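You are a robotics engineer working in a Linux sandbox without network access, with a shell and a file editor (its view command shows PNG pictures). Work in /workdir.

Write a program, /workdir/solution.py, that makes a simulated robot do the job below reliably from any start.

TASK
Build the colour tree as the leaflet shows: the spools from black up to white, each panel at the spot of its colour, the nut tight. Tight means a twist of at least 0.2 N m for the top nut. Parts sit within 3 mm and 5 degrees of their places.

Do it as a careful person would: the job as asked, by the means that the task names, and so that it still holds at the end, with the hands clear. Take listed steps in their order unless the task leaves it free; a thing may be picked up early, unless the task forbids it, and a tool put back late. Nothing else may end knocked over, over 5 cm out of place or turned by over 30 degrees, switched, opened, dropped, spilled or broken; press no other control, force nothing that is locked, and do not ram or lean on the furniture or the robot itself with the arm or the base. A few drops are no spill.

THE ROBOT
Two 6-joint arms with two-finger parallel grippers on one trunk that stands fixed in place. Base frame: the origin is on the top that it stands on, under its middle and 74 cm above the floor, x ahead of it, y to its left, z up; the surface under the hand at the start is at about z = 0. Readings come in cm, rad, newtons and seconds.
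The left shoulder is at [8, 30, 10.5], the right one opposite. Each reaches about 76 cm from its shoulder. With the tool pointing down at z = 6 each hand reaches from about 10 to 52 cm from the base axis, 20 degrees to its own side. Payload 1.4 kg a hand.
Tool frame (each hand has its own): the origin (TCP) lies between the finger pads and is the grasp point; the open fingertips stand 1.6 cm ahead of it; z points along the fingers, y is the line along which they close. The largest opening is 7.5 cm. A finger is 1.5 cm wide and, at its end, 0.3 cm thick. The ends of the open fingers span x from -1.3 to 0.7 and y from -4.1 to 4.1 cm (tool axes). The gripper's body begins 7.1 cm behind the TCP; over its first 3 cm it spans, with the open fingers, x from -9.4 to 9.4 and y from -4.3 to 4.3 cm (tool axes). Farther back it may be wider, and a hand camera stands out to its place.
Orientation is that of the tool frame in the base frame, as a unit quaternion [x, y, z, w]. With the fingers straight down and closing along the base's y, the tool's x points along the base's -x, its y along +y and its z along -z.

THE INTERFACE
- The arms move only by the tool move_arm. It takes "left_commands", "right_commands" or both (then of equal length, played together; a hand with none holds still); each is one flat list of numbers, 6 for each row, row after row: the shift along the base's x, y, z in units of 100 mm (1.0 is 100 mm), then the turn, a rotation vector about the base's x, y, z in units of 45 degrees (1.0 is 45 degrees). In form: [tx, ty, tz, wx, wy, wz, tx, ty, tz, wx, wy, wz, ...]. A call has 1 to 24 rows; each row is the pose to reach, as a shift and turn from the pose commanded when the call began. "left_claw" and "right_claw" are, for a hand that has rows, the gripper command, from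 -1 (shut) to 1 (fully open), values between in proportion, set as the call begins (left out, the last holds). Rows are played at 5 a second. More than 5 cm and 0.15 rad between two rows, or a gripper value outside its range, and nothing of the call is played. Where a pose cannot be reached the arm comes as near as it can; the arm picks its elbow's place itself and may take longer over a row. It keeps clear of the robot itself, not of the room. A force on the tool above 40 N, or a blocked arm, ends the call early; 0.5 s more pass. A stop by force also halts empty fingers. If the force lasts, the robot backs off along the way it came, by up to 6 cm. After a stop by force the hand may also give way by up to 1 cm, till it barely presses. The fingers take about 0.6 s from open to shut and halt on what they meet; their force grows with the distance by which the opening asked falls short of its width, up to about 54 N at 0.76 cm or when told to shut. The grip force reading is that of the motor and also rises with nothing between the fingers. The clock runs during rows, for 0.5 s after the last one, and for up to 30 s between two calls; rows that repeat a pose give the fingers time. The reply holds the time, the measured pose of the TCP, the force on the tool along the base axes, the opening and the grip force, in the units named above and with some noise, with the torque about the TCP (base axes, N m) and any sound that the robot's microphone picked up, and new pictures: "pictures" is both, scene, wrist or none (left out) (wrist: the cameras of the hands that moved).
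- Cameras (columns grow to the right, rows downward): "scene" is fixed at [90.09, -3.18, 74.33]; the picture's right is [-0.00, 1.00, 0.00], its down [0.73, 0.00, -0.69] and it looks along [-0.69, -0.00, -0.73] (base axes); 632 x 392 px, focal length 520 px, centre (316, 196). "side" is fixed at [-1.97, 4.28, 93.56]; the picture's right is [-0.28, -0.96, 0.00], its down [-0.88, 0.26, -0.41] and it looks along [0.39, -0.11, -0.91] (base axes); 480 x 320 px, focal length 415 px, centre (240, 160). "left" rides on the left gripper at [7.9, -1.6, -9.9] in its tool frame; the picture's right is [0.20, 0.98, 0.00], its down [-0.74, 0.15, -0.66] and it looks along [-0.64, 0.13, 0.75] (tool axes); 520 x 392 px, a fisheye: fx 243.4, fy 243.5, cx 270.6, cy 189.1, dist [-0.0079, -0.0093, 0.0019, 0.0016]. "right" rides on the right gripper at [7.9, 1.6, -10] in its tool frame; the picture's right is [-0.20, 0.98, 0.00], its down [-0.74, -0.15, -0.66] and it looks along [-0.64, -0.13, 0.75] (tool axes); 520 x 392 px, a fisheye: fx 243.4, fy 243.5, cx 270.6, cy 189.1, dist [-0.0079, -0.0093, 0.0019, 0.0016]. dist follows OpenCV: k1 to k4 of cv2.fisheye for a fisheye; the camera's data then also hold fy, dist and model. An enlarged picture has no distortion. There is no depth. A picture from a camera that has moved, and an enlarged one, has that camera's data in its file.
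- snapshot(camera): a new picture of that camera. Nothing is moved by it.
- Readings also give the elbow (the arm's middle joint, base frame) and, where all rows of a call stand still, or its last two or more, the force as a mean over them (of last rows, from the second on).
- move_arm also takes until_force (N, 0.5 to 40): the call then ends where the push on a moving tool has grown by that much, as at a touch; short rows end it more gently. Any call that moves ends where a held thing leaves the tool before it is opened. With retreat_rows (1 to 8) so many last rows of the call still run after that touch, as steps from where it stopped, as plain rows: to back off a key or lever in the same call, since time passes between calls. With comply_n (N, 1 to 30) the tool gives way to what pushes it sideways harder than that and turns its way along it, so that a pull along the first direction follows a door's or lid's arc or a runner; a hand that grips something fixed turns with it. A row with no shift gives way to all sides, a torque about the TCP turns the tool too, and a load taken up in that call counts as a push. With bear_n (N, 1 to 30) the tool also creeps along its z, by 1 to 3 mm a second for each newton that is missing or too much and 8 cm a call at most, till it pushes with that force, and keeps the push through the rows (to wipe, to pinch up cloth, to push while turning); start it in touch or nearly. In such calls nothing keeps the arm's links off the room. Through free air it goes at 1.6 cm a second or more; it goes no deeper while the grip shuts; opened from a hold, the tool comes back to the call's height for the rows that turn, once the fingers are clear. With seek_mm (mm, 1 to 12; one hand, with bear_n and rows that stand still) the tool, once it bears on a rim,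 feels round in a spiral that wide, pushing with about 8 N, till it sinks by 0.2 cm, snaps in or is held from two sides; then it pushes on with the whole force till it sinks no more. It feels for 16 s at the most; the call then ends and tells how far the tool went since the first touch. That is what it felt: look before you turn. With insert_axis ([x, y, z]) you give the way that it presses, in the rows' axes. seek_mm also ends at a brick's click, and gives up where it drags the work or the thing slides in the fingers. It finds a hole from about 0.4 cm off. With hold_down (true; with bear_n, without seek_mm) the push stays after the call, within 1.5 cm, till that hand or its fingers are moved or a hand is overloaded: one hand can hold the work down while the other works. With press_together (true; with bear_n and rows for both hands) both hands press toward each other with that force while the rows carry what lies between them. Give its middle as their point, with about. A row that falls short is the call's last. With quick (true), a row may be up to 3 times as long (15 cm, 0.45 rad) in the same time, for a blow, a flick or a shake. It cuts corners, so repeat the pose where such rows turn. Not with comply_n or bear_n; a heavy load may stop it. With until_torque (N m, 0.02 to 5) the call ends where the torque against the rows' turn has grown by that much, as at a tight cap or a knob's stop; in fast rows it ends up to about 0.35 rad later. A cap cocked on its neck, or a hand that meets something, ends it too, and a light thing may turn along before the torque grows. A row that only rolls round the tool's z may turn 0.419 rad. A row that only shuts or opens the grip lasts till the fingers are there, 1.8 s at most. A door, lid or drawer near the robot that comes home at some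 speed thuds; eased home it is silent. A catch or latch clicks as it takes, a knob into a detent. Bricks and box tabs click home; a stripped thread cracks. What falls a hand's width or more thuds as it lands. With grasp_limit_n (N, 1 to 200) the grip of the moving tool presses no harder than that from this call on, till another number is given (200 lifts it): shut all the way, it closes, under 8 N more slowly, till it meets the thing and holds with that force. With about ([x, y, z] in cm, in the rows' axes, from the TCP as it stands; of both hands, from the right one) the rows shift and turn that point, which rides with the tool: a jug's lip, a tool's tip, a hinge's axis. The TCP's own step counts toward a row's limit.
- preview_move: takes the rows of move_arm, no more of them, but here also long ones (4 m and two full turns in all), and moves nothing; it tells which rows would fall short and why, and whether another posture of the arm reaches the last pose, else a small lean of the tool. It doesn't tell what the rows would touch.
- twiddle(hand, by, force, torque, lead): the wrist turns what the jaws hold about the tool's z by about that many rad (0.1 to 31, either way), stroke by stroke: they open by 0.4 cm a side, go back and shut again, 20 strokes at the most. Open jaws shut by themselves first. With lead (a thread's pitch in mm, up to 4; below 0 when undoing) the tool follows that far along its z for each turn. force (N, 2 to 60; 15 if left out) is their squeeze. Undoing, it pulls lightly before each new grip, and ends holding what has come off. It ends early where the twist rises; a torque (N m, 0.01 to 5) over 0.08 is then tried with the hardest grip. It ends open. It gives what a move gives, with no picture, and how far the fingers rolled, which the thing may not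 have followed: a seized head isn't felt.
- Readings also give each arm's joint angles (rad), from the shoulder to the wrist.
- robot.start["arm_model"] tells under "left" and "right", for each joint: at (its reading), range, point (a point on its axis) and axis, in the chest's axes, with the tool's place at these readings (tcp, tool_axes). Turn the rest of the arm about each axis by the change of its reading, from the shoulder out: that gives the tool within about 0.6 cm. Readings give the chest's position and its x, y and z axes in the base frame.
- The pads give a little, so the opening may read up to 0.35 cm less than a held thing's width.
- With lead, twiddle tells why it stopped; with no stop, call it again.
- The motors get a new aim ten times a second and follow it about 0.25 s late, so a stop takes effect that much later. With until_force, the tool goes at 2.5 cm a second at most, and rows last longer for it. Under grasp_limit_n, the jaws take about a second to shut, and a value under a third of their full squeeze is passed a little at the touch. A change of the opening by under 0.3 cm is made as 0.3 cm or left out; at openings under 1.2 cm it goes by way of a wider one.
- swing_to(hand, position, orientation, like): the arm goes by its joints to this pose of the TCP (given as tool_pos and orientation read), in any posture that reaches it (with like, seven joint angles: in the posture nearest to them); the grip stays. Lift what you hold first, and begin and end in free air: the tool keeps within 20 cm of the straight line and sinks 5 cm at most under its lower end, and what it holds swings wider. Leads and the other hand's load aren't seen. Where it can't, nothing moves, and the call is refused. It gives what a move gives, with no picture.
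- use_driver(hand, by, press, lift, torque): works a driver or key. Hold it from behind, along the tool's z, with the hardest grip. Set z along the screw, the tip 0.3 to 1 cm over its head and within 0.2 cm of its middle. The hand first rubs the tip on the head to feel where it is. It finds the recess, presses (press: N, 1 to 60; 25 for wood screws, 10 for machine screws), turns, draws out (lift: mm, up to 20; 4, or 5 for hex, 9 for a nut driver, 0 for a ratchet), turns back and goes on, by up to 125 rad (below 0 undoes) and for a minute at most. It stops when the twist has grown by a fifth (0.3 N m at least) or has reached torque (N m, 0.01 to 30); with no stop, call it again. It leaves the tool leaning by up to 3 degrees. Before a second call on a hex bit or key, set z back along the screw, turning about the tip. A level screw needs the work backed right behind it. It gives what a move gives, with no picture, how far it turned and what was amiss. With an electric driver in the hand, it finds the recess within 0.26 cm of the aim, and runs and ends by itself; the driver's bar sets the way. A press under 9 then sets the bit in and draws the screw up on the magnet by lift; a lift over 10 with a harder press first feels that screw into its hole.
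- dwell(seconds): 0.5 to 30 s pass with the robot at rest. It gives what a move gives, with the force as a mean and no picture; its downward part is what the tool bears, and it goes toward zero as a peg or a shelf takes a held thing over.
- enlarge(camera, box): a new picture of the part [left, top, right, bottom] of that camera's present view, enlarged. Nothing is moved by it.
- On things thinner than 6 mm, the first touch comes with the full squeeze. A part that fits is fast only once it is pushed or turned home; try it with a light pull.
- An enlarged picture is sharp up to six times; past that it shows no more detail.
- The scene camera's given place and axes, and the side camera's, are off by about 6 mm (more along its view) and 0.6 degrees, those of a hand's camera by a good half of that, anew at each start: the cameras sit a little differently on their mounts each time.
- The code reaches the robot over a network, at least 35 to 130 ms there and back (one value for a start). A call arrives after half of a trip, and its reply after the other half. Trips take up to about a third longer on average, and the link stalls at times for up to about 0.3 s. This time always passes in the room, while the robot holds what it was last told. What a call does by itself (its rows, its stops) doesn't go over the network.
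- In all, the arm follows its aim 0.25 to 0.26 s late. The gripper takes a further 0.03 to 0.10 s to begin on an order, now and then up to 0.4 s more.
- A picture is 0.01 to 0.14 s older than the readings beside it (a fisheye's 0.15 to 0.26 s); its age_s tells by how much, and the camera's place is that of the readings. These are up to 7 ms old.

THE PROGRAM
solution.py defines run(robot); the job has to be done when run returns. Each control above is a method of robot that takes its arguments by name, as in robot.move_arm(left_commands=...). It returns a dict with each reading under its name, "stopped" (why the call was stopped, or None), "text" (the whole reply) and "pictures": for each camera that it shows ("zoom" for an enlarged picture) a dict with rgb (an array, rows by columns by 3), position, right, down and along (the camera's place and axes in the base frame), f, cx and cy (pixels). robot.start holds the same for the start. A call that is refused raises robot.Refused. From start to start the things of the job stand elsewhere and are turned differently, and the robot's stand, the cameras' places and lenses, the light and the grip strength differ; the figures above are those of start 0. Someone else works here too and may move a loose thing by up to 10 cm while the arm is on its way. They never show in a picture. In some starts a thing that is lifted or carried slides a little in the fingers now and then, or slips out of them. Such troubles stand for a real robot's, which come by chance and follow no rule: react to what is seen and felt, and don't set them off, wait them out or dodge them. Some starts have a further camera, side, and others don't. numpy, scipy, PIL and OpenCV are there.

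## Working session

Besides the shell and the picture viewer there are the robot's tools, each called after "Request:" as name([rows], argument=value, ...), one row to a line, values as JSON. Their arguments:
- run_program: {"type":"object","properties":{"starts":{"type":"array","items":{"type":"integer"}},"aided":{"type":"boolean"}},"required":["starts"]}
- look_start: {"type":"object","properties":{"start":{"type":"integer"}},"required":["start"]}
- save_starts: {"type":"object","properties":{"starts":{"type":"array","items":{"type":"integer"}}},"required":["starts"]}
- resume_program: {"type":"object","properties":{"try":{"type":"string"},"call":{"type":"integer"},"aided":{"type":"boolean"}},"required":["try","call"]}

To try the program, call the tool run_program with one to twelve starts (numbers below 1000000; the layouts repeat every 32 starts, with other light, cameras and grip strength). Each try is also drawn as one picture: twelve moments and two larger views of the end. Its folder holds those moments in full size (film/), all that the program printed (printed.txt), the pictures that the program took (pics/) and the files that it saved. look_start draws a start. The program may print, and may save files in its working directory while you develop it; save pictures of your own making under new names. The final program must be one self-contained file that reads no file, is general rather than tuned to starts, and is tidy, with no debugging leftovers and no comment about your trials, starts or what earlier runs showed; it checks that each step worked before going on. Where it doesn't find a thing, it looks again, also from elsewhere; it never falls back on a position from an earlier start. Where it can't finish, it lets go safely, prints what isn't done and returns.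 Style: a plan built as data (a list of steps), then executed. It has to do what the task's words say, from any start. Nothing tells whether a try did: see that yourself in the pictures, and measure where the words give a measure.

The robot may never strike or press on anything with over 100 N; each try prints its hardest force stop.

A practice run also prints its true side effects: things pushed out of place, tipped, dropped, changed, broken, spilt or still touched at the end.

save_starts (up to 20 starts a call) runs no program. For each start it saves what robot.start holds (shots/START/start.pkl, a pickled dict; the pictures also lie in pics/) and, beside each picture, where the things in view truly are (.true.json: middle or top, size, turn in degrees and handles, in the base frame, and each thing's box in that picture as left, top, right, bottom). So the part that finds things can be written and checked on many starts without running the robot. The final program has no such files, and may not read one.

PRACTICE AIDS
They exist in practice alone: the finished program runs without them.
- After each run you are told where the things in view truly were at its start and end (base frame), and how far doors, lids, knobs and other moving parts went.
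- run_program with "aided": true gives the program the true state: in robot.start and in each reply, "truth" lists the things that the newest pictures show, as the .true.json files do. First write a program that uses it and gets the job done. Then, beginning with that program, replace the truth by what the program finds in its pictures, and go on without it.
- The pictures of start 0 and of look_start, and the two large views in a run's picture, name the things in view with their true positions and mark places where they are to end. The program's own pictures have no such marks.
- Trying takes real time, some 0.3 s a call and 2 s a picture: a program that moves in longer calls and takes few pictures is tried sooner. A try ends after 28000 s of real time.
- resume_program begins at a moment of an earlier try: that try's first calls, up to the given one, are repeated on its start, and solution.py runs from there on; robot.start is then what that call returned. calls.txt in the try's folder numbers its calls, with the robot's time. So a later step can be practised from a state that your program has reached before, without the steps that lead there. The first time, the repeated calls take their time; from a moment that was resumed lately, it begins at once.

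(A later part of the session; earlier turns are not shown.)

```bash
cd /workdir; cat src/d_vision.py
```

```text
# ---------------------------------------------------------------- pictures

class View:
    """A picture with its camera. `fix` takes the camera's given pose to the believed one."""

    def __init__(self, picture, fix=np.eye(4)):
        self.rgb = np.array(picture['rgb'], np.uint8)
        u, _, v = np.linalg.svd(np.c_[picture['right'], picture['down'], picture['along']])
        self.given = pose(picture['position'], u @ v)
        self.T = fix @ self.given
        self.f = np.array([picture['f'], picture.get('fy', picture['f'])], float)
        self.c = np.array([picture['cx'], picture['cy']]) - 0.5
        self.bend = np.r_[picture['dist'][::-1], 1] if picture.get('model') == 'fisheye' else None
        self.size = np.array(self.rgb.shape[1::-1])

    @property
    def eye(self):
        return self.T[:3, 3]

    def pixel(self, points):
        P = (np.asarray(points, float) - self.eye) @ self.T[:3, :3]
        if self.bend is None:
            return P[..., :2] / np.maximum(P[..., 2:], 1e-3) * self.f + self.c
        r = norm(P[..., :2], axis=-1, keepdims=True) + 1e-9
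        a = np.arctan2(r, P[..., 2:])
        return P[..., :2] / r * a * np.polyval(self.bend, a * a) * self.f + self.c

    def ray(self, pixels):
        m = (np.asarray(pixels, float) - self.c) / self.f
        if self.bend is None:
            return unit(np.concatenate([m, np.ones_like(m[..., :1])], -1)) @ self.T[:3, :3].T
        a = d = norm(m, axis=-1, keepdims=True) + 1e-9
        for _ in range(4):
            a = d / np.polyval(self.bend, a * a)
        return np.concatenate([m / d * np.sin(a), np.cos(a)], -1) @ self.T[:3, :3].T

    def on_level(self, pixels, z):
        d = self.ray(pixels)
        return self.eye + d * (z - self.eye[2]) / np.minimum(d[..., 2:], -1e-3)

    def holds(self, pixels, margin=2):
        inside = ((pixels > margin) & (pixels < self.size - 1 - margin)).all(-1)
        if self.bend is not None:
            inside &= norm(pixels - self.size / 2, axis=-1) < 0.485 * self.size[0]
        return inside

    def colour(self, pixels, blur=0.7):
        return sample(blurred(self, blur), pixels)


@functools.lru_cache(8)
def blurred(view, blur):
    return cv2.GaussianBlur(np.float32(view.rgb), (0, 0), blur)


def sample(image, pixels):
    uv = np.asarray(pixels, np.float32)
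    got = cv2.remap(image, uv.reshape(-1, uv.shape[-2], 2), None, cv2.INTER_LINEAR, borderMode=cv2.BORDER_REPLICATE)
    return got.reshape(uv.shape[:-1] + got.shape[2:])


def brightness(rgb):
    return np.log(rgb.mean(-1) + 10)


def likeness(rgb, colour):
    """How much of the colour there is in each pixel, from 0 to 1."""
    hsv = cv2.cvtColor(np.float32(rgb).reshape(-1, 1, 3), cv2.COLOR_RGB2HSV).reshape(rgb.shape)
    hue, width, _ = TINT[colour]
    off = np.square(((hsv[..., 0] - hue + 180) % 360 - 180) / width)
    return hsv[..., 1] * hsv[..., 2] / (hsv[..., 2] + 12) * np.exp(-0.5 * np.square(off.clip(0, 9)))


def contrast(kind, inner, outer):
    """How well two colours suit the two sides of an edge of this kind; about 1 is good."""
    if kind in COLOURS:
        tint = likeness(inner, kind) / min(0.2, 0.6 * TINT[kind][2])
        gain = tint - likeness(outer, kind) / min(0.2, 0.6 * TINT[kind][2])
        return np.maximum(gain, contrast('any', inner, outer).clip(0, 1) * tint.clip(0, 1) * (0.7 + gain).clip(0, 0.7))
    if kind == 'any':
        step = np.log(inner + 10) - np.log(outer + 10)
        return np.hypot(step.mean(-1), 2 * (step[..., 0] - step[..., 2])) / 0.2
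    step = brightness(inner) - brightness(outer)
    return dict(spot=step / 0.4, light=step / 0.12, dark=-step / 0.2)[kind]


# ---------------------------------------------------------------- edge models
# An edge is (kind, points, tangents, outward directions), in the frame of its thing.

def line_edge(kind, a, b, outward, step=0.4):
    a, b = np.array(a, float), np.array(b, float)
    n = max(2, int(round(norm(b - a) / step)))
    P = a + (b - a) * ((np.arange(n) + 0.75) / (n + 0.5))[:, None]
    return kind, P, np.tile(unit(b - a), (n, 1)), np.tile(np.array(outward, float), (n, 1))


def ring_edge(kind, centre, radius, n, keep=None):
    a = (np.arange(n) + 0.5) * 2 * np.pi / n
    out = np.c_[np.cos(a), np.sin(a), np.zeros(n)]
    P = np.array(centre, float) + radius * out
    use = np.ones(n, bool) if keep is None else keep(P, out)
    return kind, P[use], np.cross(Z, out)[use], out[use]


def flank_edges(eye, radius, z0, z1, step=0.3):
    """The two outlines of an upright cylinder round the z axis."""
    half = np.arccos(min(1, radius / norm(eye[:2])))
    outs = [rz(heading(eye) + side * half) @ X for side in (-1, 1)]
    return [line_edge('any', o * radius + z0 * Z, o * radius + z1 * Z, o, step) for o in outs]


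def slot_edges(middle, R, width):
    u, v = R[:, :2].T
    along, across = u * SLOT_L / 2, v * width / 2
    return [edge for s in (-1, 1) for edge in (
        line_edge('dark', middle - along + s * across, middle + along + s * across, s * v),
        line_edge('dark', middle + s * along - across / 2, middle + s * along + across / 2, s * u))]


def foot_edges(eye, filled):
    """The foot with its spots, its open slots and its rod."""
    edges = [ring_edge('any', FOOT_H * Z, FOOT_R - 0.08, 60, lambda P, o: ((eye - P) * o).sum(1) < -4),
             ring_edge('dark', 0.1 * Z, FOOT_R, 40, lambda P, o: ((eye - P) * o).sum(1) > 2),
             ring_edge('any', ROD_TOP * Z, 0.3, 12),
             *flank_edges(eye, ROD_R, FOOT_H + 0.3, ROD_TOP - 1.4, 0.4),
             *flank_edges(eye, ROD_R - 0.03, ROD_TOP - 1.3, ROD_TOP - 0.3, 0.2)]
    for k, colour in enumerate(COLOURS):
        R = rz(k * np.pi / 3)
        edges.append(ring_edge('spot', R @ (SPOT_AT, 0, FOOT_H + 0.02), SPOT_R, 16))
        edges += [] if colour in filled else slot_edges(R @ (SLOT_AT, 0, FOOT_H), R, SLOT_W)
    return edges


def panel_edges(colour, eye):
    """The outline of a panel as seen from eye, and the pale lines between its cells."""
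    near = np.sign(eye[1]) * THICK / 2 * Y
    face_seen = abs(eye[1]) > THICK / 2
    corners = np.insert(panel_outline(colour), 1, 0, axis=1)
    sides = list(zip(corners, np.roll(corners, -1, 0)))
    normals = [np.cross(Y, unit(b - a)) for a, b in sides]
    seen = [(eye - a) @ n > 0 for (a, _), n in zip(sides, normals)]
    edges = []
    for i, ((a, b), n) in enumerate(zip(sides, normals)):
        if seen[i]:
            edges.append(line_edge(colour, a - near, b - near, -unit(near) + n))
        if seen[i] != face_seen:
            inset = near - n * BORDER * (face_seen and min(a[2], b[2]) > 0)
            edges.append(line_edge(colour, a + inset, b + inset, unit(near) + n))
        if seen[i] != seen[i - 1]:
            edges.append(line_edge(colour, a - 0.8 * near, a + 0.8 * near, n + normals[i - 1], 0.13))
    if face_seen:
        cells, x0 = CELLS[colour], -TAB_W / 2
        for row in range(1, 5):
            a = np.array([x0, 0, TAB_H + row * CELL_H]) + near
            edges.append(line_edge('line', a + 0.2 * X, a + (min(cells[row - 1:row + 1]) * CELL_W - 0.2) * X, Z, 0.6))
        if abs(unit(eye - 7 * Z)[1]) > 0.3:
            for row, col in itertools.product(range(5), range(1, 5)):
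                if col < cells[row]:
                    a = np.array([x0 + col * CELL_W, 0, TAB_H + row * CELL_H]) + near
                    edges.append(line_edge('line', a + 0.3 * Z, a + (CELL_H - 0.3) * Z, X, 0.9))
    return edges


def round_edges(name, eye):
    """The rims of a turned part that face the eye, and its flanks."""
    profile = np.array(PROFILE[name])
    normals = np.diff(profile, axis=0)[:, ::-1] * [1, -1]
    edges = [edge for (r, z0), (r1, z1) in zip(profile, profile[1:]) if r == r1
             for edge in flank_edges(eye, r, z0, z1, min(0.3, (z1 - z0) / 4))]
    for k, (r, z) in enumerate(profile):
        def seen(P, out):
            way = unit(eye - P)
            return (np.c_[(way * out).sum(1), way[:, 2]] @ unit(normals[max(k - 1, 0):k + 1]).T > 0.03).any(1)
        edges.append(ring_edge('any', z * Z, r, int(12 * r) + 10, seen))
    return edges


def model_of(name):
    """A thing's edges as seen from an eye in its frame, with the solids that hide its own far side."""
    if name == 'empty slot':
        return lambda eye: (slot_edges(1.6 * Z, np.eye(3), 0.62), [])
    if name in COLOURS:
        return lambda eye: (panel_edges(name, eye), SHAPE[name])
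    return lambda eye: (round_edges(name, eye), SHAPE[name] if name == 'nut' else [])


def tree_model(parts):
    """The foot with the parts that are on it, given by their poses in the foot's frame."""
    solids = SHAPE['foot'] + [solid for name, T in parts.items() for solid in moved(SHAPE[name], T)]
    shown = [name for name in COLOURS if name in parts] + [name for name in RADIUS if name in parts][-1:]

    def model(eye):
        edges = foot_edges(eye, parts)
        for name in shown:
            T = parts[name]
            edges += [(kind, at(T, P), D @ T[:3, :3].T, O @ T[:3, :3].T)
                      for kind, P, D, O in model_of(name)(at(inv(T), eye))[0]]
        return edges, solids
    return model


# ---------------------------------------------------------------- fitting models to pictures

class Samples:
    """The visible edge points of a model in one view, with how a nudge moves them."""

    def __init__(self, view, model, T, blockers):
        edges, own = model(at(inv(T), view.eye))
        kinds = np.concatenate([[e[0]] * len(e[1]) for e in edges])
        P, D, O = (np.concatenate([e[k] for e in edges]) for k in (1, 2, 3))
        P, D, O = at(T, P), D @ T[:3, :3].T, O @ T[:3, :3].T
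        uv = view.pixel(P)
        use = view.holds(uv, 4) & ((P - view.eye) @ view.T[:3, 2] > 1)
        use &= np.arange(len(P)) % np.ceil(0.5 / (norm(np.cross(D, unit(P - view.eye)), axis=1) + 0.05)) == 0
        use &= ~hidden(P, view.eye, moved(own, T) + list(blockers))
        P, D, O, self.uv, self.kinds = P[use], D[use], O[use], uv[use], kinds[use]
        slope = np.stack([view.pixel(P + 0.01 * e) - self.uv for e in np.eye(3)], -1) / 0.01
        self.along = unit(np.einsum('nij,nj->ni', slope, D))
        across = self.along[:, ::-1] * [1, -1]
        scale = np.einsum('ni,nij,nj->n', across, slope, O)
        self.out = across * np.where(scale < 0, -1, 1)[:, None]
        self.half_line = (across * (scale * BORDER * (self.kinds == 'line'))[:, None])[:, None]
        self.J2 = np.concatenate([np.cross((P - T[:3, 3])[:, None], slope), slope], -1)
        self.J = np.einsum('ni,nij->nj', self.out, self.J2)
        self.view = view

    def response(self, uv, width, blur=0.7):
        """How well the picture suits each edge if it lay at uv (points, trials, 2)."""
        step = self.out[:, None] * width + self.half_line
        inner, outer = self.view.colour(uv - step, blur), self.view.colour(uv + step, blur)
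        got = np.zeros(uv.shape[:2], np.float32)
        for kind in set(self.kinds):
            k = self.kinds == kind
            if kind == 'line':
                middle = self.view.colour(uv[k], blur)
                got[k] = (np.log(middle.min(-1) + 10) - np.log(np.maximum(inner[k], outer[k]).min(-1) + 10)) / 0.15
            else:
                got[k] = contrast(kind, inner[k], outer[k])
        return got.clip(0, 1)

    def candidates(self, reach, count=3):
        """The best few edges along each point's normal: offsets in pixels, and weights."""
        s = np.arange(-reach - 1, reach + 1.1, 0.5)
        uv = self.uv[:, None] + self.out[:, None] * s[:, None]
        rgb, across = (sum(self.view.colour(middle + self.along[:, None] * k) for k in (-1.2, 0, 1.2)) / 3
                       for middle in (uv + self.half_line, uv - self.half_line))
        slope = norm(np.roll(rgb, -1, 1) - np.roll(rgb, 1, 1), axis=-1)
        slope = np.where((self.kinds == 'line')[:, None], np.minimum(rgb, across).min(-1), slope)
        a, b, c = slope[:, 1:-3], slope[:, 2:-2], slope[:, 3:-1]
        near_best = cv2.dilate(slope, np.ones((1, 9), np.uint8))[:, 2:-2]
        uv = uv[:, 2:-2]
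        weight = self.response(uv, 2.0) * ((b >= a) & (b > c)) * self.view.holds(uv) * (b / (near_best + 1e-6)) ** 2
        offset = s[2:-2] + 0.25 * (a - c) / np.minimum(a - 2 * b + c, -1e-6)
        best = np.argsort(-weight * (1 - 0.2 * np.abs(s[2:-2]) / reach), 1)[:, :count]
        return np.take_along_axis(offset, best, 1), np.take_along_axis(weight, best, 1)


class Fit:
    """A pose found in pictures: `support` is the share of its visible edges that were met."""

    def __init__(self, T, cov, met=0.0, count=0, score=-np.inf):
        self.T, self.cov, self.count, self.score = T, cov, count, score
        self.support = met / max(count, 1)
        self.good = self.support > 0.4 and count > 25


def rough_poses(view, model, T, cov, blockers, count):
    """Slides the model over the picture and returns the poses at its best few places."""
    s = Samples(view, model, T, blockers)
    if len(s.uv) < 8:
        return []
    J = s.J2.mean(0)
    spread = J @ cov @ J.T
    reach = np.minimum(3 * np.sqrt(np.diag(spread)), 160)
    if reach.max() < 5:
        return []
    step = max(1.5, np.sqrt(reach.prod()) / 24)
    grid = np.stack(np.meshgrid(*[np.arange(-r, r + step, step) for r in reach]), -1)
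    nudges = grid.reshape(-1, 2) @ (cov @ J.T @ np.linalg.inv(spread)).T
    uv = s.uv[:, None] + np.einsum('nij,kj->nki', s.J2, nudges)
    score = (s.response(uv, max(2.0, step), round(0.5 * step, 1)) * view.holds(uv)).sum(0).reshape(grid.shape[:2])
    peaks = np.flatnonzero(score >= cv2.dilate(score, np.ones((5, 5), np.uint8)))
    return [nudged(T, nudges[k]) for k in peaks[np.argsort(-score.ravel()[peaks])][:count]]


def polish(views, model, T, prior, cov, blockers, reaches):
    """Pulls the model onto the edges near it, from many slightly different beginnings."""
    info = np.linalg.inv(cov)
    rng = np.random.default_rng(0)
    for reach in reaches:
        found = [s for s in (Samples(v, model, T, blockers) for v in views) if len(s.uv)]
        if sum(len(s.uv) for s in found) < 8:
            return Fit(prior, cov)
        J = np.concatenate([s.J for s in found])
        offset, weight = map(np.concatenate, zip(*[s.candidates(reach) for s in found]))
        home = gap(prior, T)
        wide = np.linalg.cholesky(np.linalg.inv(info + J.T @ J / len(J) * (5 / reach) ** 2))
        d = rng.standard_normal((24 if reach > 4 else 1, 6)) @ wide.T
        d[0] = 0
        for sigma in np.geomspace(max(1.0, reach / 3), 0.7, 8):
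            miss = offset - (d @ J.T)[..., None]
            w = weight * np.exp(-0.5 * (miss / sigma) ** 2)
            w = w / (w.sum(-1, keepdims=True) + 0.3) * 0.3 / sigma ** 2
            H = (J.T * w.sum(-1)[:, None]) @ J + info
            d = np.linalg.solve(H, ((w * offset).sum(-1) @ J + info @ home)[..., None])[..., 0]
        met = (weight * np.exp(-0.5 * (offset - (d @ J.T)[..., None]) ** 2)).max(-1).sum(-1)
        score = met - np.einsum('ki,ij,kj->k', d - home, info, d - home)
        k = score.argmax()
        T = nudged(T, d[k])
    return Fit(T, np.linalg.inv(H[k]), met[k], len(J), score[k])


def fit(views, model, prior, cov, blockers=(), tries=3):
    """The pose near `prior` at which a model suits the views best. The widest view comes first."""
    yaw = np.sqrt(cov[2, 2])
    guesses = [nudged(prior, k * cov[2] / yaw) for k in ((0, -1, 1, -2, 2) if yaw > 5 * DEG else (0,))]
    starts = [T for guess in guesses for T in [guess, *rough_poses(views[0], model, guess, cov, blockers, tries)]]
    best = max((polish(views[:1], model, T, prior, cov, blockers, (9, 4)) for T in starts), key=lambda f: f.score)
    return polish(views, model, best.T, prior, cov, blockers, (8, 4, 3) if len(views) > 1 else (3,))


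def learned(cov, slopes, prior, found, nudge):
    """What a fit, begun with the doubt `prior`, tells of unknowns that nudge its thing by `slopes`."""
    gain = cov @ slopes.T @ np.linalg.inv(prior)
    return gain @ nudge, cov - gain @ (prior - found.cov) @ gain.T


def refine(views, model, T, cov, blur, blockers, tries=3):
    """Betters a pose T and its doubt by views whose own errors blur it. Also gives the fit."""
    found = fit(views, model, T, cov + blur, blockers, tries)
    if found.good:
        step, cov = learned(cov, np.eye(6), cov + blur, found, gap(found.T, T))
        T = nudged(T, step)
    return T, cov, found


def agree(sightings, model, T, cov, blockers):
    """Betters a pose by several cameras' (views, blur), beginning with the one that sees most of it.
    If one of them then disagrees, the others get to begin. Gives a Fit with the support of them all."""
    sightings = sorted(sightings, key=lambda s: -sum(len(Samples(view, model, T, blockers).uv) for view in s[0]))
    results = [Fit(T, cov)]
    for first in range(len(sightings)):
        best, fits = (T, cov), []
        for views, blur in sightings[first:] + sightings[:first]:
            *best, found = refine(views, model, *best, blur, blockers)
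            fits.append(found)
        results.append(Fit(*best, sum(f.support * f.count for f in fits), sum(f.count for f in fits)))
        if all(f.good or f.count < 80 for f in fits):
            break
    return max(results, key=lambda f: f.support * f.count)
```

```bash
cd /workdir; cat src/e_find.py src/i_survey.py
```

```text
# ---------------------------------------------------------------- searching the table
# Pictures are redrawn as seen from above, at the heights where a thing shows a feature.
# A template is a list of (feature, height, points, weight), tried at every place and turn.

GRID, HALF_TABLE, LEAST_WORTH = 0.4, 60, 0.72
PLACES = np.stack(np.meshgrid(np.arange(-4, 60, GRID), np.arange(-76, 76, GRID), indexing='ij'), -1)
# How much lighter and bluer than the table a part's top looks (logarithms), and the spread of each.
LOOK = {'black': (-0.58, 0.21, 0.2, 0.11), 'dark grey': (-0.23, 0.21, 0.15, 0.1), 'middle grey': (0.17, 0.21, 0.15, 0.1),
        'light grey': (0.45, 0.22, 0.17, 0.1), 'white': (0.68, 0.24, 0.2, 0.11), 'disc': (0.48, 0.24, 0.22, 0.11),
        'nut': (0.1, -0.6, 0.5, 0.3), 'foot': (-0.45, 0.25, 0.3, 0.2)}


class Survey:
    """A view with its bird's-eye pictures; what the robot's arms hide in it is left out."""

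    def __init__(self, view, arms):
        self.view, self.levels = view, {}
        coarse = np.stack(np.meshgrid(*[np.arange(3, n, 6) for n in view.size]), -1)
        covered = hidden(view.eye + 250 * view.ray(coarse.reshape(-1, 2)), view.eye, arms + FIXTURES)
        covered = cv2.dilate(np.uint8(covered.reshape(coarse.shape[:2])), np.ones((3, 3), np.uint8))
        self.covered = cv2.resize(covered, tuple(view.size), interpolation=cv2.INTER_NEAREST)
        seen = sum(self.weight(np.insert(PLACES, 2, z, axis=-1)) for z in (0, 8, 16)) > 0
        self.window = next(iter(find_objects(np.uint8(seen))), np.s_[:1, :1])
        rgb, weight = self.level(0.0)
        logs = np.log(rgb + np.float32(5))
        usual = np.median(logs[weight > 0], axis=0) if weight.any() else 0
        step = logs - usual
        plain = np.float32((weight > 0) & (np.ptp(step, axis=-1) < 0.1) & (np.abs(step[..., 1]) < 0.5))[..., None]
        self.table = np.float32(usual + cv2.blur(step * plain, (31, 31)) / (cv2.blur(plain, (31, 31))[..., None] + 0.02))

    def weight(self, points):
        """How much this view counts at each of the points: more where it is sharp and steep."""
        view = self.view
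        uv, way = view.pixel(points), view.eye - points
        distance = norm(way, axis=-1)
        seen = view.holds(uv) & (way @ view.T[:3, 2] < 0) & (sample(self.covered, uv) == 0)
        return seen * (view.f[0] / distance / 6).clip(0, 1) * (way[..., 2] / distance * 2.5 - 0.5).clip(0, 1)

    def level(self, z):
        """The picture drawn at this height, with its weights, within the window of the table that it covers."""
        if z not in self.levels:
            points = np.insert(PLACES[self.window], 2, z, axis=-1)
            self.levels[z] = np.uint8(self.view.colour(self.view.pixel(points))), np.uint8(255 * self.weight(points))
        rgb, weight = self.levels[z]
        return rgb, weight / np.float32(255)

    def shade(self, z):
        """How much lighter and how much bluer than the table each place is."""
        step = np.log(self.level(z)[0] + np.float32(5)) - self.table
        return step.mean(-1), step[..., 2] - step[..., 0]

    def feature(self, name, z):
        """How much each place looks like a kind of part, or like a colour (name, least strength)."""
        if name not in LOOK:
            return (likeness(self.level(z)[0], name[0]) / name[1] * 2.5 - 2).clip(0, 1)
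        (light, blue), (light_is, blue_is, light_by, blue_by) = self.shade(z), LOOK[name]
        return np.exp(-0.5 * (((light - light_is) / light_by) ** 2 + ((blue - blue_is) / blue_by) ** 2))


def circles(*radii, centre=(0, 0)):
    a = np.arange(40) * np.pi / 20
    return np.concatenate([np.c_[np.cos(a), np.sin(a)] * r + centre for r in radii])


def round_template(name):
    r, z = RADIUS[name], 1.2 if name == 'nut' else HEIGHT[name]
    return [(name, z, circles(*np.linspace(0.75, r - 0.3, 4)), 1.3), (name, z, circles(r + 0.6, r + 1.1), -1.3),
            (name, z, circles(0.1), -0.3)]


def sideways_template(name):
    r, z = RADIUS[name], round(1.7 * RADIUS[name], 1)
    return [(name, z, circles(0.3, 0.7), 0.7), (name, z, circles(r + 0.7, r + 1.2), -0.7)]


def foot_template():
    template = [('foot', FOOT_H, circles(3, 4, 5), 0.3), ('foot', FOOT_H, circles(9.5), -0.3)]
    for k, colour in enumerate(COLOURS):
        spot = (rz(k * np.pi / 3) @ X * SPOT_AT)[:2]
        template += [((colour, 0.22), FOOT_H, circles(0.2, 0.45, centre=spot), 0.15),
                     ((colour, 0.22), FOOT_H, circles(1.5, centre=spot), -0.15)]
    return template


def standing_template(colour):
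    def strip(x0, x1, y=0.0):
        return np.linspace((x0, y), (x1, y), 30) - (TAB_W / 2, 0)
    tint = colour, TINT[colour][2]
    template = [(tint, 15.5, strip(0, 4), -0.1)]
    for row, cells in enumerate(CELLS[colour]):
        z, end = round(STAND_FLOOR + TAB_H + (row + 0.5) * CELL_H, 1), cells * CELL_W
        template += [(tint, z, strip(0.2, end - 0.2), 0.08 * cells),
                     (tint, z, np.r_[strip(-1.6, -0.4), strip(end + 0.4, end + 1.6)], -0.16),
                     (tint, z, np.r_[strip(0, end, -1.5), strip(0, end, 1.5)], -0.04 * cells)]
    return template


def flat_template(colour, T):
    points = np.array(list(itertools.product(*[np.arange(-11, 11, 0.3)] * 2, [THICK / 2])))
    outside = clearance(points[:, None], 0, moved(SHAPE[colour], T))
    tint = colour, TINT[colour][2]
    return [(tint, 0.8, points[outside < 0, :2], 1.2), (tint, 0.8, points[abs(outside - 0.9) < 0.5, :2], -1.2)]


def sweep(surveys, template, turns=1, count=6):
    """The best few places and turns of a template on the table, as (score, pose)."""
    maps = {}
    for name, z in {part[:2] for part in template}:
        total, weights = np.zeros((2, *PLACES.shape[:2]), np.float32)
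        for survey in surveys:
            weight = survey.level(z)[1]
            total[survey.window] += survey.feature(name, z) * weight
            weights[survey.window] += weight
        maps[name, z] = total / (weights + 0.2)
    half = int(max(norm(part[2], axis=1).max() for part in template) / GRID) + 2
    scores = np.zeros((turns,) + PLACES.shape[:2], np.float32)
    for k, (key, image) in itertools.product(range(turns), maps.items()):
        kernel = np.zeros((2 * half + 1,) * 2, np.float32)
        for _, _, points, weight in (part for part in template if part[:2] == key):
            cells = np.rint(points @ rz(2 * np.pi * k / turns)[:2, :2].T / GRID).astype(int) + half
            np.add.at(kernel, tuple(cells.T), weight / len(points))
        scores[k] += cv2.filter2D(image, -1, kernel, borderType=cv2.BORDER_CONSTANT)
    best = np.argwhere((scores >= maximum_filter(scores, (turns // 4 + 1, 11, 11), mode='wrap')) & (scores > 0.1))
    best = best[np.argsort(-scores[tuple(best.T)])[:count]]
    return [(scores[k, i, j], pose((*PLACES[i, j], 0), rz(2 * np.pi * k / turns))) for k, i, j in best]


def examine(surveys, name, T, blockers):
    """Fits a part near T to the pictures that show that place best."""
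    middle = at(T, middle_of(name))

    @functools.cache
    def clarity(survey):
        sharpness = min(survey.view.f[0] / norm(survey.view.eye - middle), 20)
        weight = survey.weight(middle[None])[0]
        return weight and weight * sharpness * (1 - hidden(corners(name, T), survey.view.eye, blockers).mean())

    cov, met, count = resting_doubt(name, T, 0.6), 0, 20
    for survey in sorted(filter(clarity, surveys), key=clarity)[:-6:-1]:
        blur = doubt(T, 0.35, 0.5 * DEG, survey.view.eye)
        T, cov, found = refine([survey.view], model_of(name), T, cov, blur, blockers, 1)
        met, count = met + found.support * found.count, count + found.count
    return Fit(T, cov, met, count)


def best_of(fits):
    return max(fits, key=lambda f: (f.support - 0.4) * f.count)


def propped(name, T, solids):
    """The pose T, tipped and raised as the part would come to rest on the low ones among the solids."""
    balls, middle = load_balls(name), at(T, middle_of(name))
    poses = np.array([swung(T, rz(a * DEG) @ X * tip * DEG, middle) for a in range(0, 360, 15) for tip in range(0, 40, 3)])
    points = at(poses, balls[:, :3])
    lifts = (floor_under(points, solids) + balls[:, 3] - points[..., 2]).max(1)
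    return shifted(poses[lifts.argmin()], lifts.min() * Z)


def ways_to_rest(name, fallen):
    """Templates, each with the poses in which a part looks like it. One that has fallen may lie any way up."""
    if name in COLOURS:
        faces = [grounded(name, rx(side * np.pi / 2)) for side in (-1, 1) if fallen]
        return [(standing_template(name), [pose(STAND_FLOOR * Z)]), *((flat_template(name, T), [T]) for T in faces)]
    tilts, headings = RESTS[name] if fallen else (0,), range(0, 360 if name == 'nut' else 180, 30)
    ends = [grounded(name, ry(tilt * DEG)) for tilt in tilts if tilt % 180 == 0]
    sides = [grounded(name, rz(a * DEG) @ ry(tilt * DEG)) for tilt in tilts if tilt % 180 for a in headings]
    return [(round_template(name), ends), *[(sideways_template(name), sides)] * bool(sides)]


def candidates(surveys, name, blockers, fallen):
    """Poses in which a part may be, each with its worth. A turned part that has fallen may also lie on a stand."""
    floors = (0, STAND_TOP) if fallen and name in RADIUS else (0,)
    turns, count = (48, 4) if name in COLOURS else (1, 10 if fallen or name == 'nut' else 6)
    for floor, (template, rests) in itertools.product(floors, ways_to_rest(name, fallen)):
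        raised = [(feature, round(z + floor, 1), *rest) for feature, z, *rest in template]
        for score, T in sweep(surveys, raised, turns, count):
            if name in RADIUS:
                T = shifted(T, floor_under(T[:3, 3], blockers) * Z)
                if abs(T[2, 3] - floor) > 1 or clearance(at(T, [0.7 * Z]), 0, blockers + FIXTURES) < 0.5:
                    continue
            guesses = [T @ rest for rest in rests]
            if name in COLOURS and not standing(guesses[0]):
                guesses.append(propped(name, guesses[0], blockers))
            found = best_of(examine(surveys, name, guess, blockers) for guess in guesses)
            if name in COLOURS or found.support > 0.36:
                yield found.support + 0.5 * score, found.T


def find_panel(surveys, colour, blockers, fallen):
    return max([(0.55, None), *candidates(surveys, colour, blockers, colour in fallen)], key=lambda pair: pair[0])[1]


def candidates_on_tree(surveys, name, rests, foot, blockers):
    """Poses in which a turned part may have fallen onto the tree, where its shade does not stand out."""
    ledges = [(FOOT_H, 3.2), (FOOT_H, 6), *((SEAT[name], r) for r in dict(disc=(3.4, 4.8), nut=(1.9,)).get(name, ()))]
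    for z, r in ledges:
        for a in np.linspace(0, 2 * np.pi, int(1.6 * r + 6), endpoint=False):
            found = best_of(examine(surveys, name, foot @ pose(rz(a) @ X * r + z * Z) @ rest, blockers) for rest in rests)
            if found.support > 0.4:
                found = examine(surveys, name, found.T, blockers)
                yield found.support + 0.2, found.T


# ---------------------------------------------------------------- surveying the table

def record(camera, view):
    return Survey(view, [solid for arm in camera.scene.arms for solid in arm.solids()])


def scan(arm):
    """Takes the hand's camera along an arc above the table, and pauses for each view."""
    for a in (-1, -0.35, 0.35, 1):
        q = posture(arm.base(), arm.base() @ pose(R=rz(a)) @ pose((24, 0, 13), ry(np.pi - 28 * DEG)))
        if arm.room(q) > 0 and arm.clearance(q[None], arm.surroundings())[0] > 2:
            arm.travel(q)
            yield arm
    arm.park()


def tour(arm, point, stops):
    """Takes the hand's camera to very different postures from which it sees the point, and pauses in each."""
    q, _ = arm.vantages(point, 24, 52, 0.55)
    seen = [arm.joints()]
    for stop in range(min(stops, len(q))):
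        novelty = norm(q[:, None] - np.array(seen), axis=-1).min(1)
        seen.append(q[novelty.argmax() if stop else novelty.argmin()])
        arm.travel(seen[-1], margin=3.5)
        yield arm
    arm.park()


def find_foot(scene):
    """Looks for the foot with one camera after another: first where it was, if that is known."""
    known = [scene.lying['foot']] if 'foot' in scene.lying else []
    for camera in itertools.chain(scene.fixed, *map(scan, scene.arms)):
        for guess in known + [T for _, T in sweep([record(camera, camera.picture())], foot_template(), 60, 2)]:
            views = camera.pictures(corners('foot', guess))
            if views:
                own = doubt(guess, [1.5, 1.5, 0], [0, 0, 4 * DEG])
                T, _, found = refine(views, scene.tree(), guess, own, camera.doubt(guess), scene.blockers('foot'))
                if found.support > (0.4 if known else 0.5) and found.count > 120:
                    if not known or norm(gap(T, known[0]) * [8, 8, 8, 1, 1, 1]) > 0.4:
                        scene.set_foot(T)
                    return
    raise Trouble('the foot is not to be seen')


def photograph(scene):
    """Pictures of the whole table. On the way each camera learns its errors from the foot."""
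    foot, surveys = scene.lying['foot'], []
    for camera in itertools.chain(scene.fixed, *(tour(arm, at(foot, 4 * Z), 4) for arm in scene.arms)):
        views = camera.pictures(corners('foot', foot))
        if views and camera.register(views) and camera in scene.arms:
            surveys.append(record(camera, views[0]))
    for camera in scene.fixed:
        tiles = [box((x, y, 0), (x + 28, y + 32, 4)).corners for x in (1, 27) for y in foot[1, 3] + np.arange(-58, 30, 28)]
        surveys += [record(camera, view) for view in [camera.picture(), *camera.pictures(*tiles)]]
    for arm in itertools.chain(*map(scan, scene.arms)):
        surveys += [record(arm, arm.picture()), record(arm, arm.picture((140, 0, 400, 200)))]
    return surveys


def confirmed(scene, name, options):
    """The best few of the (worth, pose) options for a fallen part, weighed anew by enlarged pictures of each."""
    for worth, T in sorted((option for option in options if option[0] > 0.6), key=lambda option: -option[0])[:6]:
        found = look(scene.fixed, name, T, resting_doubt(name, T, 0.3))
        yield worth + (found.support - 0.5) * (found.count > 40), found.T


def find_on_tree(scene, surveys, name):
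    for _, rests in ways_to_rest(name, True):
        options = candidates_on_tree(surveys, name, rests, scene.lying['foot'], scene.things())
        worth, T = max([(0, None), *confirmed(scene, name, options)], key=lambda option: option[0])
        if worth > LEAST_WORTH:
            scene.lying[name] = T
            return


def find_rounds(scene, surveys, names):
    """Finds the turned parts. The spools look alike, so the places are shared out among all."""
    places, worths, poses = [], np.zeros((len(names), 40 * len(names))), {}
    for row, name in enumerate(names):
        options = [(worth, T) for worth, T in candidates(surveys, name, scene.things(), name in scene.fallen)
                   if abs(T[1, 3] - scene.lying['foot'][1, 3]) < HALF_TABLE]
        for worth, T in confirmed(scene, name, options) if name in scene.fallen else options:
            if worth > LEAST_WORTH:
                middle = at(T, middle_of(name))
                column = next((k for k, p in enumerate(places) if norm(p - middle) < 2), len(places))
                places += [middle] * (column == len(places))
                if worth > worths[row, column]:
                    worths[row, column], poses[row, column] = worth, T
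    for row, column in zip(*linear_sum_assignment(-worths)):
        if worths[row, column]:
            scene.lying[names[row]] = poses[row, column]
    for name in scene.fallen.intersection(names).difference(scene.lying):
        find_on_tree(scene, surveys, name)


def find_parts(scene, surveys, names):
    for name in names:
        scene.lying.pop(name, None)
    for colour in (name for name in names if name in COLOURS):
        T = find_panel(surveys, colour, scene.things(), scene.fallen)
        if T is not None:
            scene.lying[colour] = T
    for colour in (name for name in names if name in COLOURS and name in scene.lying and not scene.placed(name)):
        T = examine(surveys, colour, scene.lying[colour], scene.things(colour)).T
        scene.lying[colour] = shifted(T, max(0, -corners(colour, T)[:, 2].min()) * Z)
        if standing(T):
            scene.found_in[colour] = T
    scene.stands = stands_with(scene.found_in.values())
    find_rounds(scene, surveys, [name for name in names if name in RADIUS])


def survey(scene):
    """Finds the foot and all parts that are still to be built in, looking again from elsewhere for any missing."""
    for arm in scene.arms:
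        arm.park()
    find_foot(scene)
    for arm in scene.arms:
        arm.park()
    scene.fence(*UNKNOWN)
    names = [name for name in (*COLOURS, *RADIUS) if name not in scene.built and not scene.holder(name)]
    left_on_tree = {name: scene.lying[name] for name in names if scene.placed(name)}
    surveys = photograph(scene)
    find_parts(scene, surveys, names)
    for x in (18, 38):
        if set(names) <= set(scene.lying):
            break
        scene.fallen |= set(names) - set(scene.lying)
        for y in scene.lying['foot'][1, 3] + np.array([-36, -12, 12, 36]):
            for arm in tour(scene.arms[int(y < 0)], np.array([x, y, 2]), 2):
                surveys += [record(arm, view) for view in arm.pictures(np.array([x, y, 2]) + 13 * BEVELS)]
        find_parts(scene, surveys, names)
    scene.lying = left_on_tree | scene.lying
    scene.fence()
```

```bash
cd /workdir; cat src/f_arm.py
```

```text
# ---------------------------------------------------------------- cameras and arms

class Trouble(Exception):
    """Something did not go as meant; the step may be tried again."""


class Stopped(Trouble):
    """A move ended early."""


class Cramped(Trouble):
    """No hand has room at a part."""


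class Scene:
    """Where the things are believed to be, and the robot's latest readings."""

    def __init__(self, robot):
        self.robot, self.readings = robot, robot.start
        self.lying = {}
        self.found_in, self.stands = {}, []
        self.built = set()
        self.fallen = set()
        self.tried, self.misses = collections.defaultdict(list), collections.Counter()
        self.fixtures = FIXTURES + UNKNOWN + [leaflet_zone(60, -60)]
        self.dice = np.random.default_rng(0)
        self.arms = [Arm(self, side) for side in BASES]
        self.fixed = [Camera(self, name) for name in ('side', 'scene') if name in robot.start['pictures']]

    def other(self, arm):
        return self.arms[arm is self.arms[0]]

    def holder(self, name):
        return next((arm for arm in self.arms if arm.load == name), None)

    def things(self, without=None):
        """The solids of all that is on the table; without the foot is also without what is on it."""
        left_out = {without} | (self.built if without == 'foot' else set())
        solids = [s for name, T in self.lying.items() if name not in left_out for s in moved(SHAPE[name], T)]
        return solids + self.stands

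    def place_of(self, name):
        foot = self.lying['foot']
        return slot_pose(foot, name) if name in COLOURS else shifted(foot, SEAT[name] * Z)

    def placed(self, name):
        """Whether a part was left at its place on the tree, though it may not sit well there."""
        return name in self.lying and norm(gap(self.lying[name], self.place_of(name))[3:5]) < 1.3

    def set_foot(self, T):
        for name in self.built:
            self.lying[name] = T @ inv(self.lying['foot']) @ self.lying[name]
        self.lying['foot'] = T

    def fence(self, *more):
        """Keeps the arms to the part of the table on which the work lies."""
        middle, ys = self.lying['foot'][1, 3], [T[1, 3] for T in self.lying.values()]
        left, right = max(62, max(ys) + 17), min(-62, min(ys) - 17)
        robot = pose(np.mean([gap(arm.base(), arm.nominal)[3:] * (1, 1, 0) for arm in self.arms], 0))
        self.fixtures = [*moved(FIXTURES, robot), leaflet_zone(middle + 33, middle - 33), *more,
                         box((-20, left, 0), (90, 120, 28)), box((-20, -120, 0), (90, right, 28))]

    def tree(self):
        return tree_model({name: inv(self.lying['foot']) @ self.lying[name] for name in self.built})

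    def blockers(self, without=None):
        """All that may hide something from a camera."""
        return self.things(without) + [s for arm in self.arms for s in arm.solids(without)]


class Camera:
    """A fixed camera. The errors of its given place are learned from sightings of the foot."""
    USUAL = np.zeros(6)
    SPREAD = np.r_[[0.8 * DEG] * 3, [1.3] * 3]
    WOBBLE = 0.02, 0.02 * DEG

    def __init__(self, scene, name):
        self.scene, self.name = scene, name
        self.lens = View(scene.robot.start['pictures'][name])
        self.errors = self.USUAL
        self.cov = np.diag(self.SPREAD ** 2)

    def given(self):
        return self.lens.given

    def place(self, errors):
        return nudged(self.given(), errors)

    def aimed(self):
        """The camera's geometry as it stands now, without a new picture."""
        self.lens.T = self.place(self.errors)
        return self.lens

    def slopes(self, T):
        """How each error would seem to nudge a thing at T."""
        now = self.place(self.errors)
        steps = 1e-4 * np.eye(len(self.errors))
        return np.array([gap(now @ inv(self.place(self.errors + e)) @ T, T) for e in steps]).T / 1e-4

    def doubt(self, T):
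        slopes = self.slopes(T)
        return slopes @ self.cov @ slopes.T + doubt(T, *self.WOBBLE, pivot=self.aimed().eye)

    def sight(self, points, name):
        """The share of these points on a part that the camera sees."""
        lens = self.aimed()
        in_view = lens.holds(lens.pixel(points)) & ((points - lens.eye) @ lens.T[:3, 2] > 1)
        return np.mean(in_view & ~hidden(points, lens.eye, self.scene.blockers(name)))

    def picture(self, frame=None):
        """The whole view, or an enlarged part (left, top, right, bottom) of it."""
        if frame is None:
            picture = self.scene.robot.snapshot(camera=self.name)['pictures'][self.name]
        else:
            picture = self.scene.robot.enlarge(camera=self.name, box=[int(v) for v in frame])['pictures']['zoom']
        return View(picture, self.place(self.errors) @ inv(self.given()))

    def close_up(self, points, border=6):
        """An enlarged picture of the points, or None if they are out of view."""
        lens = self.aimed()
        uv = lens.pixel(points[(points - lens.eye) @ lens.T[:3, 2] > 1])
        if not lens.holds(uv).any():
            return None
        half = np.maximum(np.ptp(uv, axis=0) / 2 + border, lens.size / 14)
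        middle = (uv.min(0) + uv.max(0)) / 2
        return self.picture(np.r_[(middle - half).clip(0, lens.size), (middle + half).clip(0, lens.size)])

    def pictures(self, *regions):
        """An enlarged picture of each set of points that is in view."""
        return [view for view in (self.close_up(points, 12) for points in regions) if view]

    def register(self, views):
        """Finds the foot in the views, learns from it, and sets the views true to it."""
        foot = self.scene.lying['foot']
        prior = self.doubt(foot)
        found = fit(views, self.scene.tree(), foot, prior, self.scene.blockers('foot'))
        if found.support < 0.36 or found.count < 60:
            return None
        step, self.cov = learned(self.cov, self.slopes(foot), prior, found, gap(found.T, foot))
        self.errors = self.errors + step
        self.cov += np.diag((0.02 * self.SPREAD) ** 2)
        for view in views:
            view.T = foot @ inv(found.T) @ view.T
        return found


class Arm(Camera):
    """An arm with its hand camera. Its errors: joint offsets, sag, its base and the camera's mount."""
    USUAL = np.r_[np.radians([0, 0.35, 0, 0, 0, 0,  0, -0.45, -0.15, -0.65, -1.1, -1.5,  0, -1.1, 0]), 0, 0, -0.2, [0] * 6]
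    SPREAD = np.r_[np.radians([0.5, 0.5, 0.4, 2.8, 1.6, 2.8,  0.1, 0.15, 0.15, 0.3, 0.3, 0.3,  0.35, 0.4, 1.2]), 2, 1.6, 0.2,
                   [0.3 * DEG] * 3, [0.3] * 3]
    WOBBLE = 0.08, 0.15 * DEG

    def __init__(self, scene, side):
        super().__init__(scene, side)
        self.nominal = pose(BASES[side])
        self.aim = self.reading()
        self.mount = inv(self.aim) @ self.lens.given
        self.camera_y = round(self.mount[1, 3], 1)
        self.load, self.grip, self.span = None, None, None

    # ----- where the arm is

    def reading(self):
        readings = self.scene.readings
        return pose(readings[self.name + '_tool_pos'], Rotation.from_quat(readings[self.name + '_orientation']).as_matrix())

    def width(self):
        return self.scene.readings[self.name + '_gripper_width']

    def force(self):
        return self.scene.readings[self.name + '_contact_force']

    def strained(self):
        """Whether the hand bears on something."""
        return norm(self.force()) > 11 or norm(gap(self.aim, self.reading())[3:]) > 1.8

    def bias(self, q, errors):
        """By how much the joints lie from their readings: an offset, and a sag under the hand's weight."""
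        frames = chain(self.nominal, q)
        hand = frames[-1][..., :3, :] @ [-3, 0, -10, 1]
        levers = np.stack([np.cross(F[..., :3, axis], hand - F[..., :3, 3])[..., 2] for F, axis in zip(frames, AXES)], -1)
        return errors[:6] + errors[6:12] * levers / (0.7 * LEVERS)

    def given(self):
        return self.reading() @ self.mount

    def place(self, errors):
        q = posture(self.nominal, self.reading())
        tool = chain(nudged(self.nominal, errors[12:18]), q + self.bias(q, errors))[-1]
        return tool @ nudged(self.mount, errors[18:])

    def base(self):
        return nudged(self.nominal, self.errors[12:18])

    def joints(self, T=None):
        """The true posture now, or that to which a commanded pose leads."""
        q = posture(self.nominal, self.reading() if T is None else T)
        return q + self.bias(q, self.errors)

    def tool(self):
        return chain(self.base(), self.joints())[-1]

    def held(self):
        return self.tool() @ self.grip

    def solids(self, without=None, q=None):
        frames = chain(self.base(), self.joints() if q is None else q)
        opening = self.width() + (0.7 if without == self.load and without in RADIUS else 0)
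        solids = moved(hand_solids(round(opening, 1), self.camera_y), frames[-1])
        solids += [solid.moved(frames[k]) for k, solid in LINK_SOLIDS] + [CAMERA_BOX.moved(frames[-1] @ self.mount)]
        return solids + (moved(SHAPE[self.load], self.held()) if self.load not in (None, without) else [])

    def pictures(self, *regions):
        return [self.picture()] + super().pictures(*regions)

    # ----- where it can go

    def limits(self):
        low, high = LOW + self.errors[:6].clip(0) + 0.03, HIGH + self.errors[:6].clip(None, 0) - 0.03
        return np.maximum(low, [-2, -0.75, 0.55, -2, -2, -3]), np.minimum(high, [2, 2, 2.8, 2, 2, 3])

    def room(self, q):
        """How far a posture, or each of a stack, lies from the nearest joint limit."""
        low, high = self.limits()
        return np.minimum(q - low, high - q).min(-1)

    def clearance(self, q, solids, opening=None, cargo=None):
        """The gap to the solids in each posture; cargo is a name with its poses in the tool frame."""
        frames = chain(self.base(), q)
        opening = round(self.width() if opening is None else opening, 1)
        groups = [(frames[k], balls) for k, balls in LINK_BALLS] + [(frames[-1], hand_balls(opening, self.camera_y))]
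        if cargo:
            groups.append((frames[-1] @ cargo[1], load_balls(cargo[0])))
        points = np.concatenate([at(T, balls[:, :3]) for T, balls in groups], -2)
        return clearance(points, np.concatenate([balls[:, 3] for _, balls in groups]), solids)

    def surroundings(self):
        return self.scene.things() + self.scene.other(self).solids() + self.scene.fixtures + [TABLE]

    def keep_out(self):
        return moved(KEEP_OUT, self.base() @ inv(self.nominal))

    def allowed(self, near, T):
        """Whether the controller would let the arm travel to the pose `near`, and on to T with room to spare."""
        with contextlib.suppress(Trouble, self.scene.robot.Refused):
            route = self.route(posture(self.base(), near))
            ends = [posture(self.base(), shifted(end, 0.5 * np.array([X, Y, -X, -Y]))) for end in (T @ pose(-3 * Z), T)]
            aims = self.aims(np.concatenate([route[::-(len(route) // 16 + 1)][::-1], *ends]))
            return 'short' not in self.scene.robot.preview_move(**self.rows(aims))['text']

    # ----- moving

    def aims(self, postures):
        return chain(self.nominal, postures - self.bias(postures, self.errors))[-1]

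    def rows(self, aims):
        steps = np.array([gap(T, self.aim) for T in aims])
        for before, w in zip(steps[:, :3], steps[1:, :3]):
            w -= 2 * np.pi * unit(w) * (norm(w - before) > 4)
        return {self.name + '_commands': np.c_[steps[:, 3:] / 10, steps[:, :3] / (45 * DEG)].ravel().tolist()}

    def send(self, aims, **options):
        """Plays commanded poses, with further ones between those that lie too far apart."""
        aims = [T for A, B in zip([self.aim, *aims], aims) for T in between(A, B, 4.5, 0.14)]
        for first in range(0, len(aims), 24):
            before, part = self.aim, aims[first:first + 24]
            reply = self.scene.readings = self.scene.robot.move_arm(**self.rows(part), **options)
            self.aim = self.reading()
            if reply['stopped']:
                raise Stopped(f"the {self.name} arm was {reply['stopped']}")
            if 'out of reach' in reply['text']:
                self.retrace([before, *part])
                raise Trouble(f'the {self.name} arm fell short')
            self.aim = part[-1]

    def retrace(self, trail):
        """Steps back along the trail in a single row, as the controller may bar the pose where an arm fell short."""
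        for T in [T for T in trail if norm(gap(T, self.aim) * [32, 32, 32, 1, 1, 1]) < 4.5][:1]:
            self.scene.readings = self.scene.robot.move_arm(**self.rows([T, T]))
            self.aim = self.reading() if 'out of reach' in self.scene.readings['text'] else T

    def play(self, postures, rest=1, **options):
        self.send(self.aims(np.concatenate([postures] + [postures[-1:]] * rest)), **options)

    def slide(self, aim, heights):
        self.send([shifted(aim, z * Z) for z in heights])

    def pause(self):
        self.send([self.aim])

    def jaws(self, opening, **options):
        self.send([self.aim] * 2, **{self.name + '_claw': 2 * min(opening / FULL_OPENING, 1) - 1}, **options)
        return self.width()

    def glide(self, T, step=1.0, keep=1.0, **options):
        """Moves the tool straight to T. The command keeps this share of its present lead over the arm."""
        lead = self.joints(self.aim) - self.joints()
        q = posture(self.base(), between(self.tool(), T, step, min(0.11, step / 12)))
        if self.room(q[-1]) < -0.03:
            raise Trouble(f'the {self.name} arm cannot reach')
        self.play(q + lead * np.linspace(1, keep, len(q) + 1)[1:, None], **options)

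    def settle(self, T, within, angle=1.0 * DEG):
        """Corrects until the tool is at T, or until it meets something just short of it."""
        for _ in range(5):
            now = self.tool()
            miss, askew = gap(T, now)[3:], norm(gap(T, now)[:3]) > angle
            if norm(miss) < within and not askew:
                return
            self.glide(T if askew else shifted(now, miss))
            if self.strained():
                self.glide(self.tool(), keep=0.4)
                if norm(gap(T, self.tool())[3:]) > 0.8:
                    raise Trouble(f'something is in the way of the {self.name} hand')
                return

    def route(self, goal, margin=2.5):
        """Postures that lead to a goal clear of everything, and lie closer together where it is narrow."""
        if self.room(goal) < -0.03:
            raise Trouble(f'the {self.name} arm cannot reach')
        start, solids, barred = self.joints(), self.surroundings(), self.keep_out()
        cargo = self.load and (self.load, self.grip)
        ends = self.clearance(np.array([start, goal]), solids, cargo=cargo)
        least = self.clearance(np.array([start, goal]), barred).min() - 0.3
        for wide in (margin, margin / 2, 0.6):
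            def free(q):
                away = norm((q[:, None] - [start, goal]) * LEVERS, axis=-1)
                need = np.minimum(wide, (ends - 0.2 + 0.06 * (wide - 0.5) * away).min(-1))
                return (self.clearance(q, solids, cargo=cargo) > need) & (self.clearance(q, barred) > min(least, 0.4 * wide))
            path = plan_path(start, goal, free, *self.limits())
            if path:
                break
        else:
            raise Trouble(f'the {self.name} arm has no free path')
        rows = []
        for a, b in zip(path, path[1:]):
            fine = np.linspace(a, b, 60)
            tools = chain(self.base(), fine)[-1]
            steps = np.array([gap(B, A) for A, B in zip(tools, tools[1:])])
            size = np.maximum(norm(steps[:, 3:], axis=1), 30 * norm(steps[:, :3], axis=1))
            pace = (self.clearance(fine[1:], solids, cargo=cargo) + 0.3).clip(1.0, 3.6)
            clock = np.r_[0, np.cumsum(np.maximum(size / pace, np.abs(b - a).max() / 59 / 0.12))]
            ticks = np.linspace(0, clock[-1], int(clock[-1]) + 2)[1:]
            rows += [a + (b - a) * share for share in np.interp(ticks, clock, np.linspace(0, 1, 60))] + [b]
        return np.array(rows)

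    def travel(self, goal, **options):
        self.play(self.route(goal, **options))

    def go(self, T):
        self.travel(posture(self.base(), T))

    def withdraw(self):
        """Draws the open hand away from what is near it, in a few straight legs: backward if it can."""
        scene, T = self.scene, self.tool()
        solids = scene.things() + scene.other(self).solids() + [TABLE]
        least = min(self.clearance(self.joints()[None], self.surroundings())[0] - 0.2, 0.8)
        steps = np.arange(0, 11, 0.7)
        for _ in range(4):
            back = -T[:3, 2]
            ways = unit(np.array([back, Z + 2 * back, Z + back, 2 * Z + back, Z, *BEVELS @ T[:3, :3].T]))
            pitched = np.array([[T @ pose(R=ry(rate * s * DEG)) for s in steps] for rate in (0, -2.5, 2.5)])
            tools = pose(ways[:, None] * steps[:, None]) @ pitched[:, None]
            q = posture(self.base(), tools)
            free = self.clearance(q, solids)
            clear = np.minimum(free, self.clearance(q, scene.fixtures)) > least
            open_way = np.cumprod((self.room(q) > -0.03) & clear, axis=-1) > 0
            cost = 0.015 * steps + 0.03 * np.arange(len(ways)).clip(0, 8)[:, None] + np.array([0, 0.2, 0.2])[:, None, None]
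            worth = free.clip(None, 2.6) + 0.05 * (tools[..., :3, 3] - T[:3, 3]) @ (back + Z) * (free < 2) - cost
            best = np.unravel_index(np.where(open_way, worth, -9).argmax(), worth.shape)
            T = tools[best]
            if best[-1]:
                self.glide(T, 0.8)
            if free[best] > 2 or not best[-1]:
                return

    def park(self):
        """Draws the hand back and up, out of the other hand's way."""
        q = np.array([0.5 * np.sign(self.nominal[1, 3]), -0.6, 1.5, 1.2, 0, 0])
        if np.abs(self.joints() - q).max() > 0.15:
            self.travel(q)

    def rise(self):
        """Lifts the hand straight up from its start, leaning it outward as far as that needs."""
        T, outward, path = self.tool(), -rz(self.joints()[0]) @ Y, []
        for up in np.arange(1, 15, 1.5):
            q = posture(self.base(), np.array([shifted(swung(T, a * DEG * outward, T[:3, 3]), up * Z) for a in range(60)]))
            path.append(q[np.argmax(self.room(q) > 0)])
        self.play(np.array(path), rest=0)

    def vantages(self, point, near, far, steep):
        """Free postures in which the hand's camera looks down at the point, and the camera's places."""
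        rng, n = self.scene.dice, 30000
        R = Rotation.random(n, rng).as_matrix()
        sight = np.einsum('nij,nj->ni', R, unit(rng.uniform((-0.55, -0.5, 1), (0.55, -0.15, 1), (n, 3))))
        down = sight[:, 2] < -steep
        eyes = point - sight[down] * rng.uniform(near, far, (down.sum(), 1))
        q = posture(self.base(), pose(eyes, R[down]) @ inv(self.mount))
        good = np.flatnonzero(self.room(q) > 0.1)
        if len(good):
            good = good[self.clearance(q[good], self.surroundings(), cargo=self.load and (self.load, self.grip)) > 3.5]
        return q[good], eyes[good]
```

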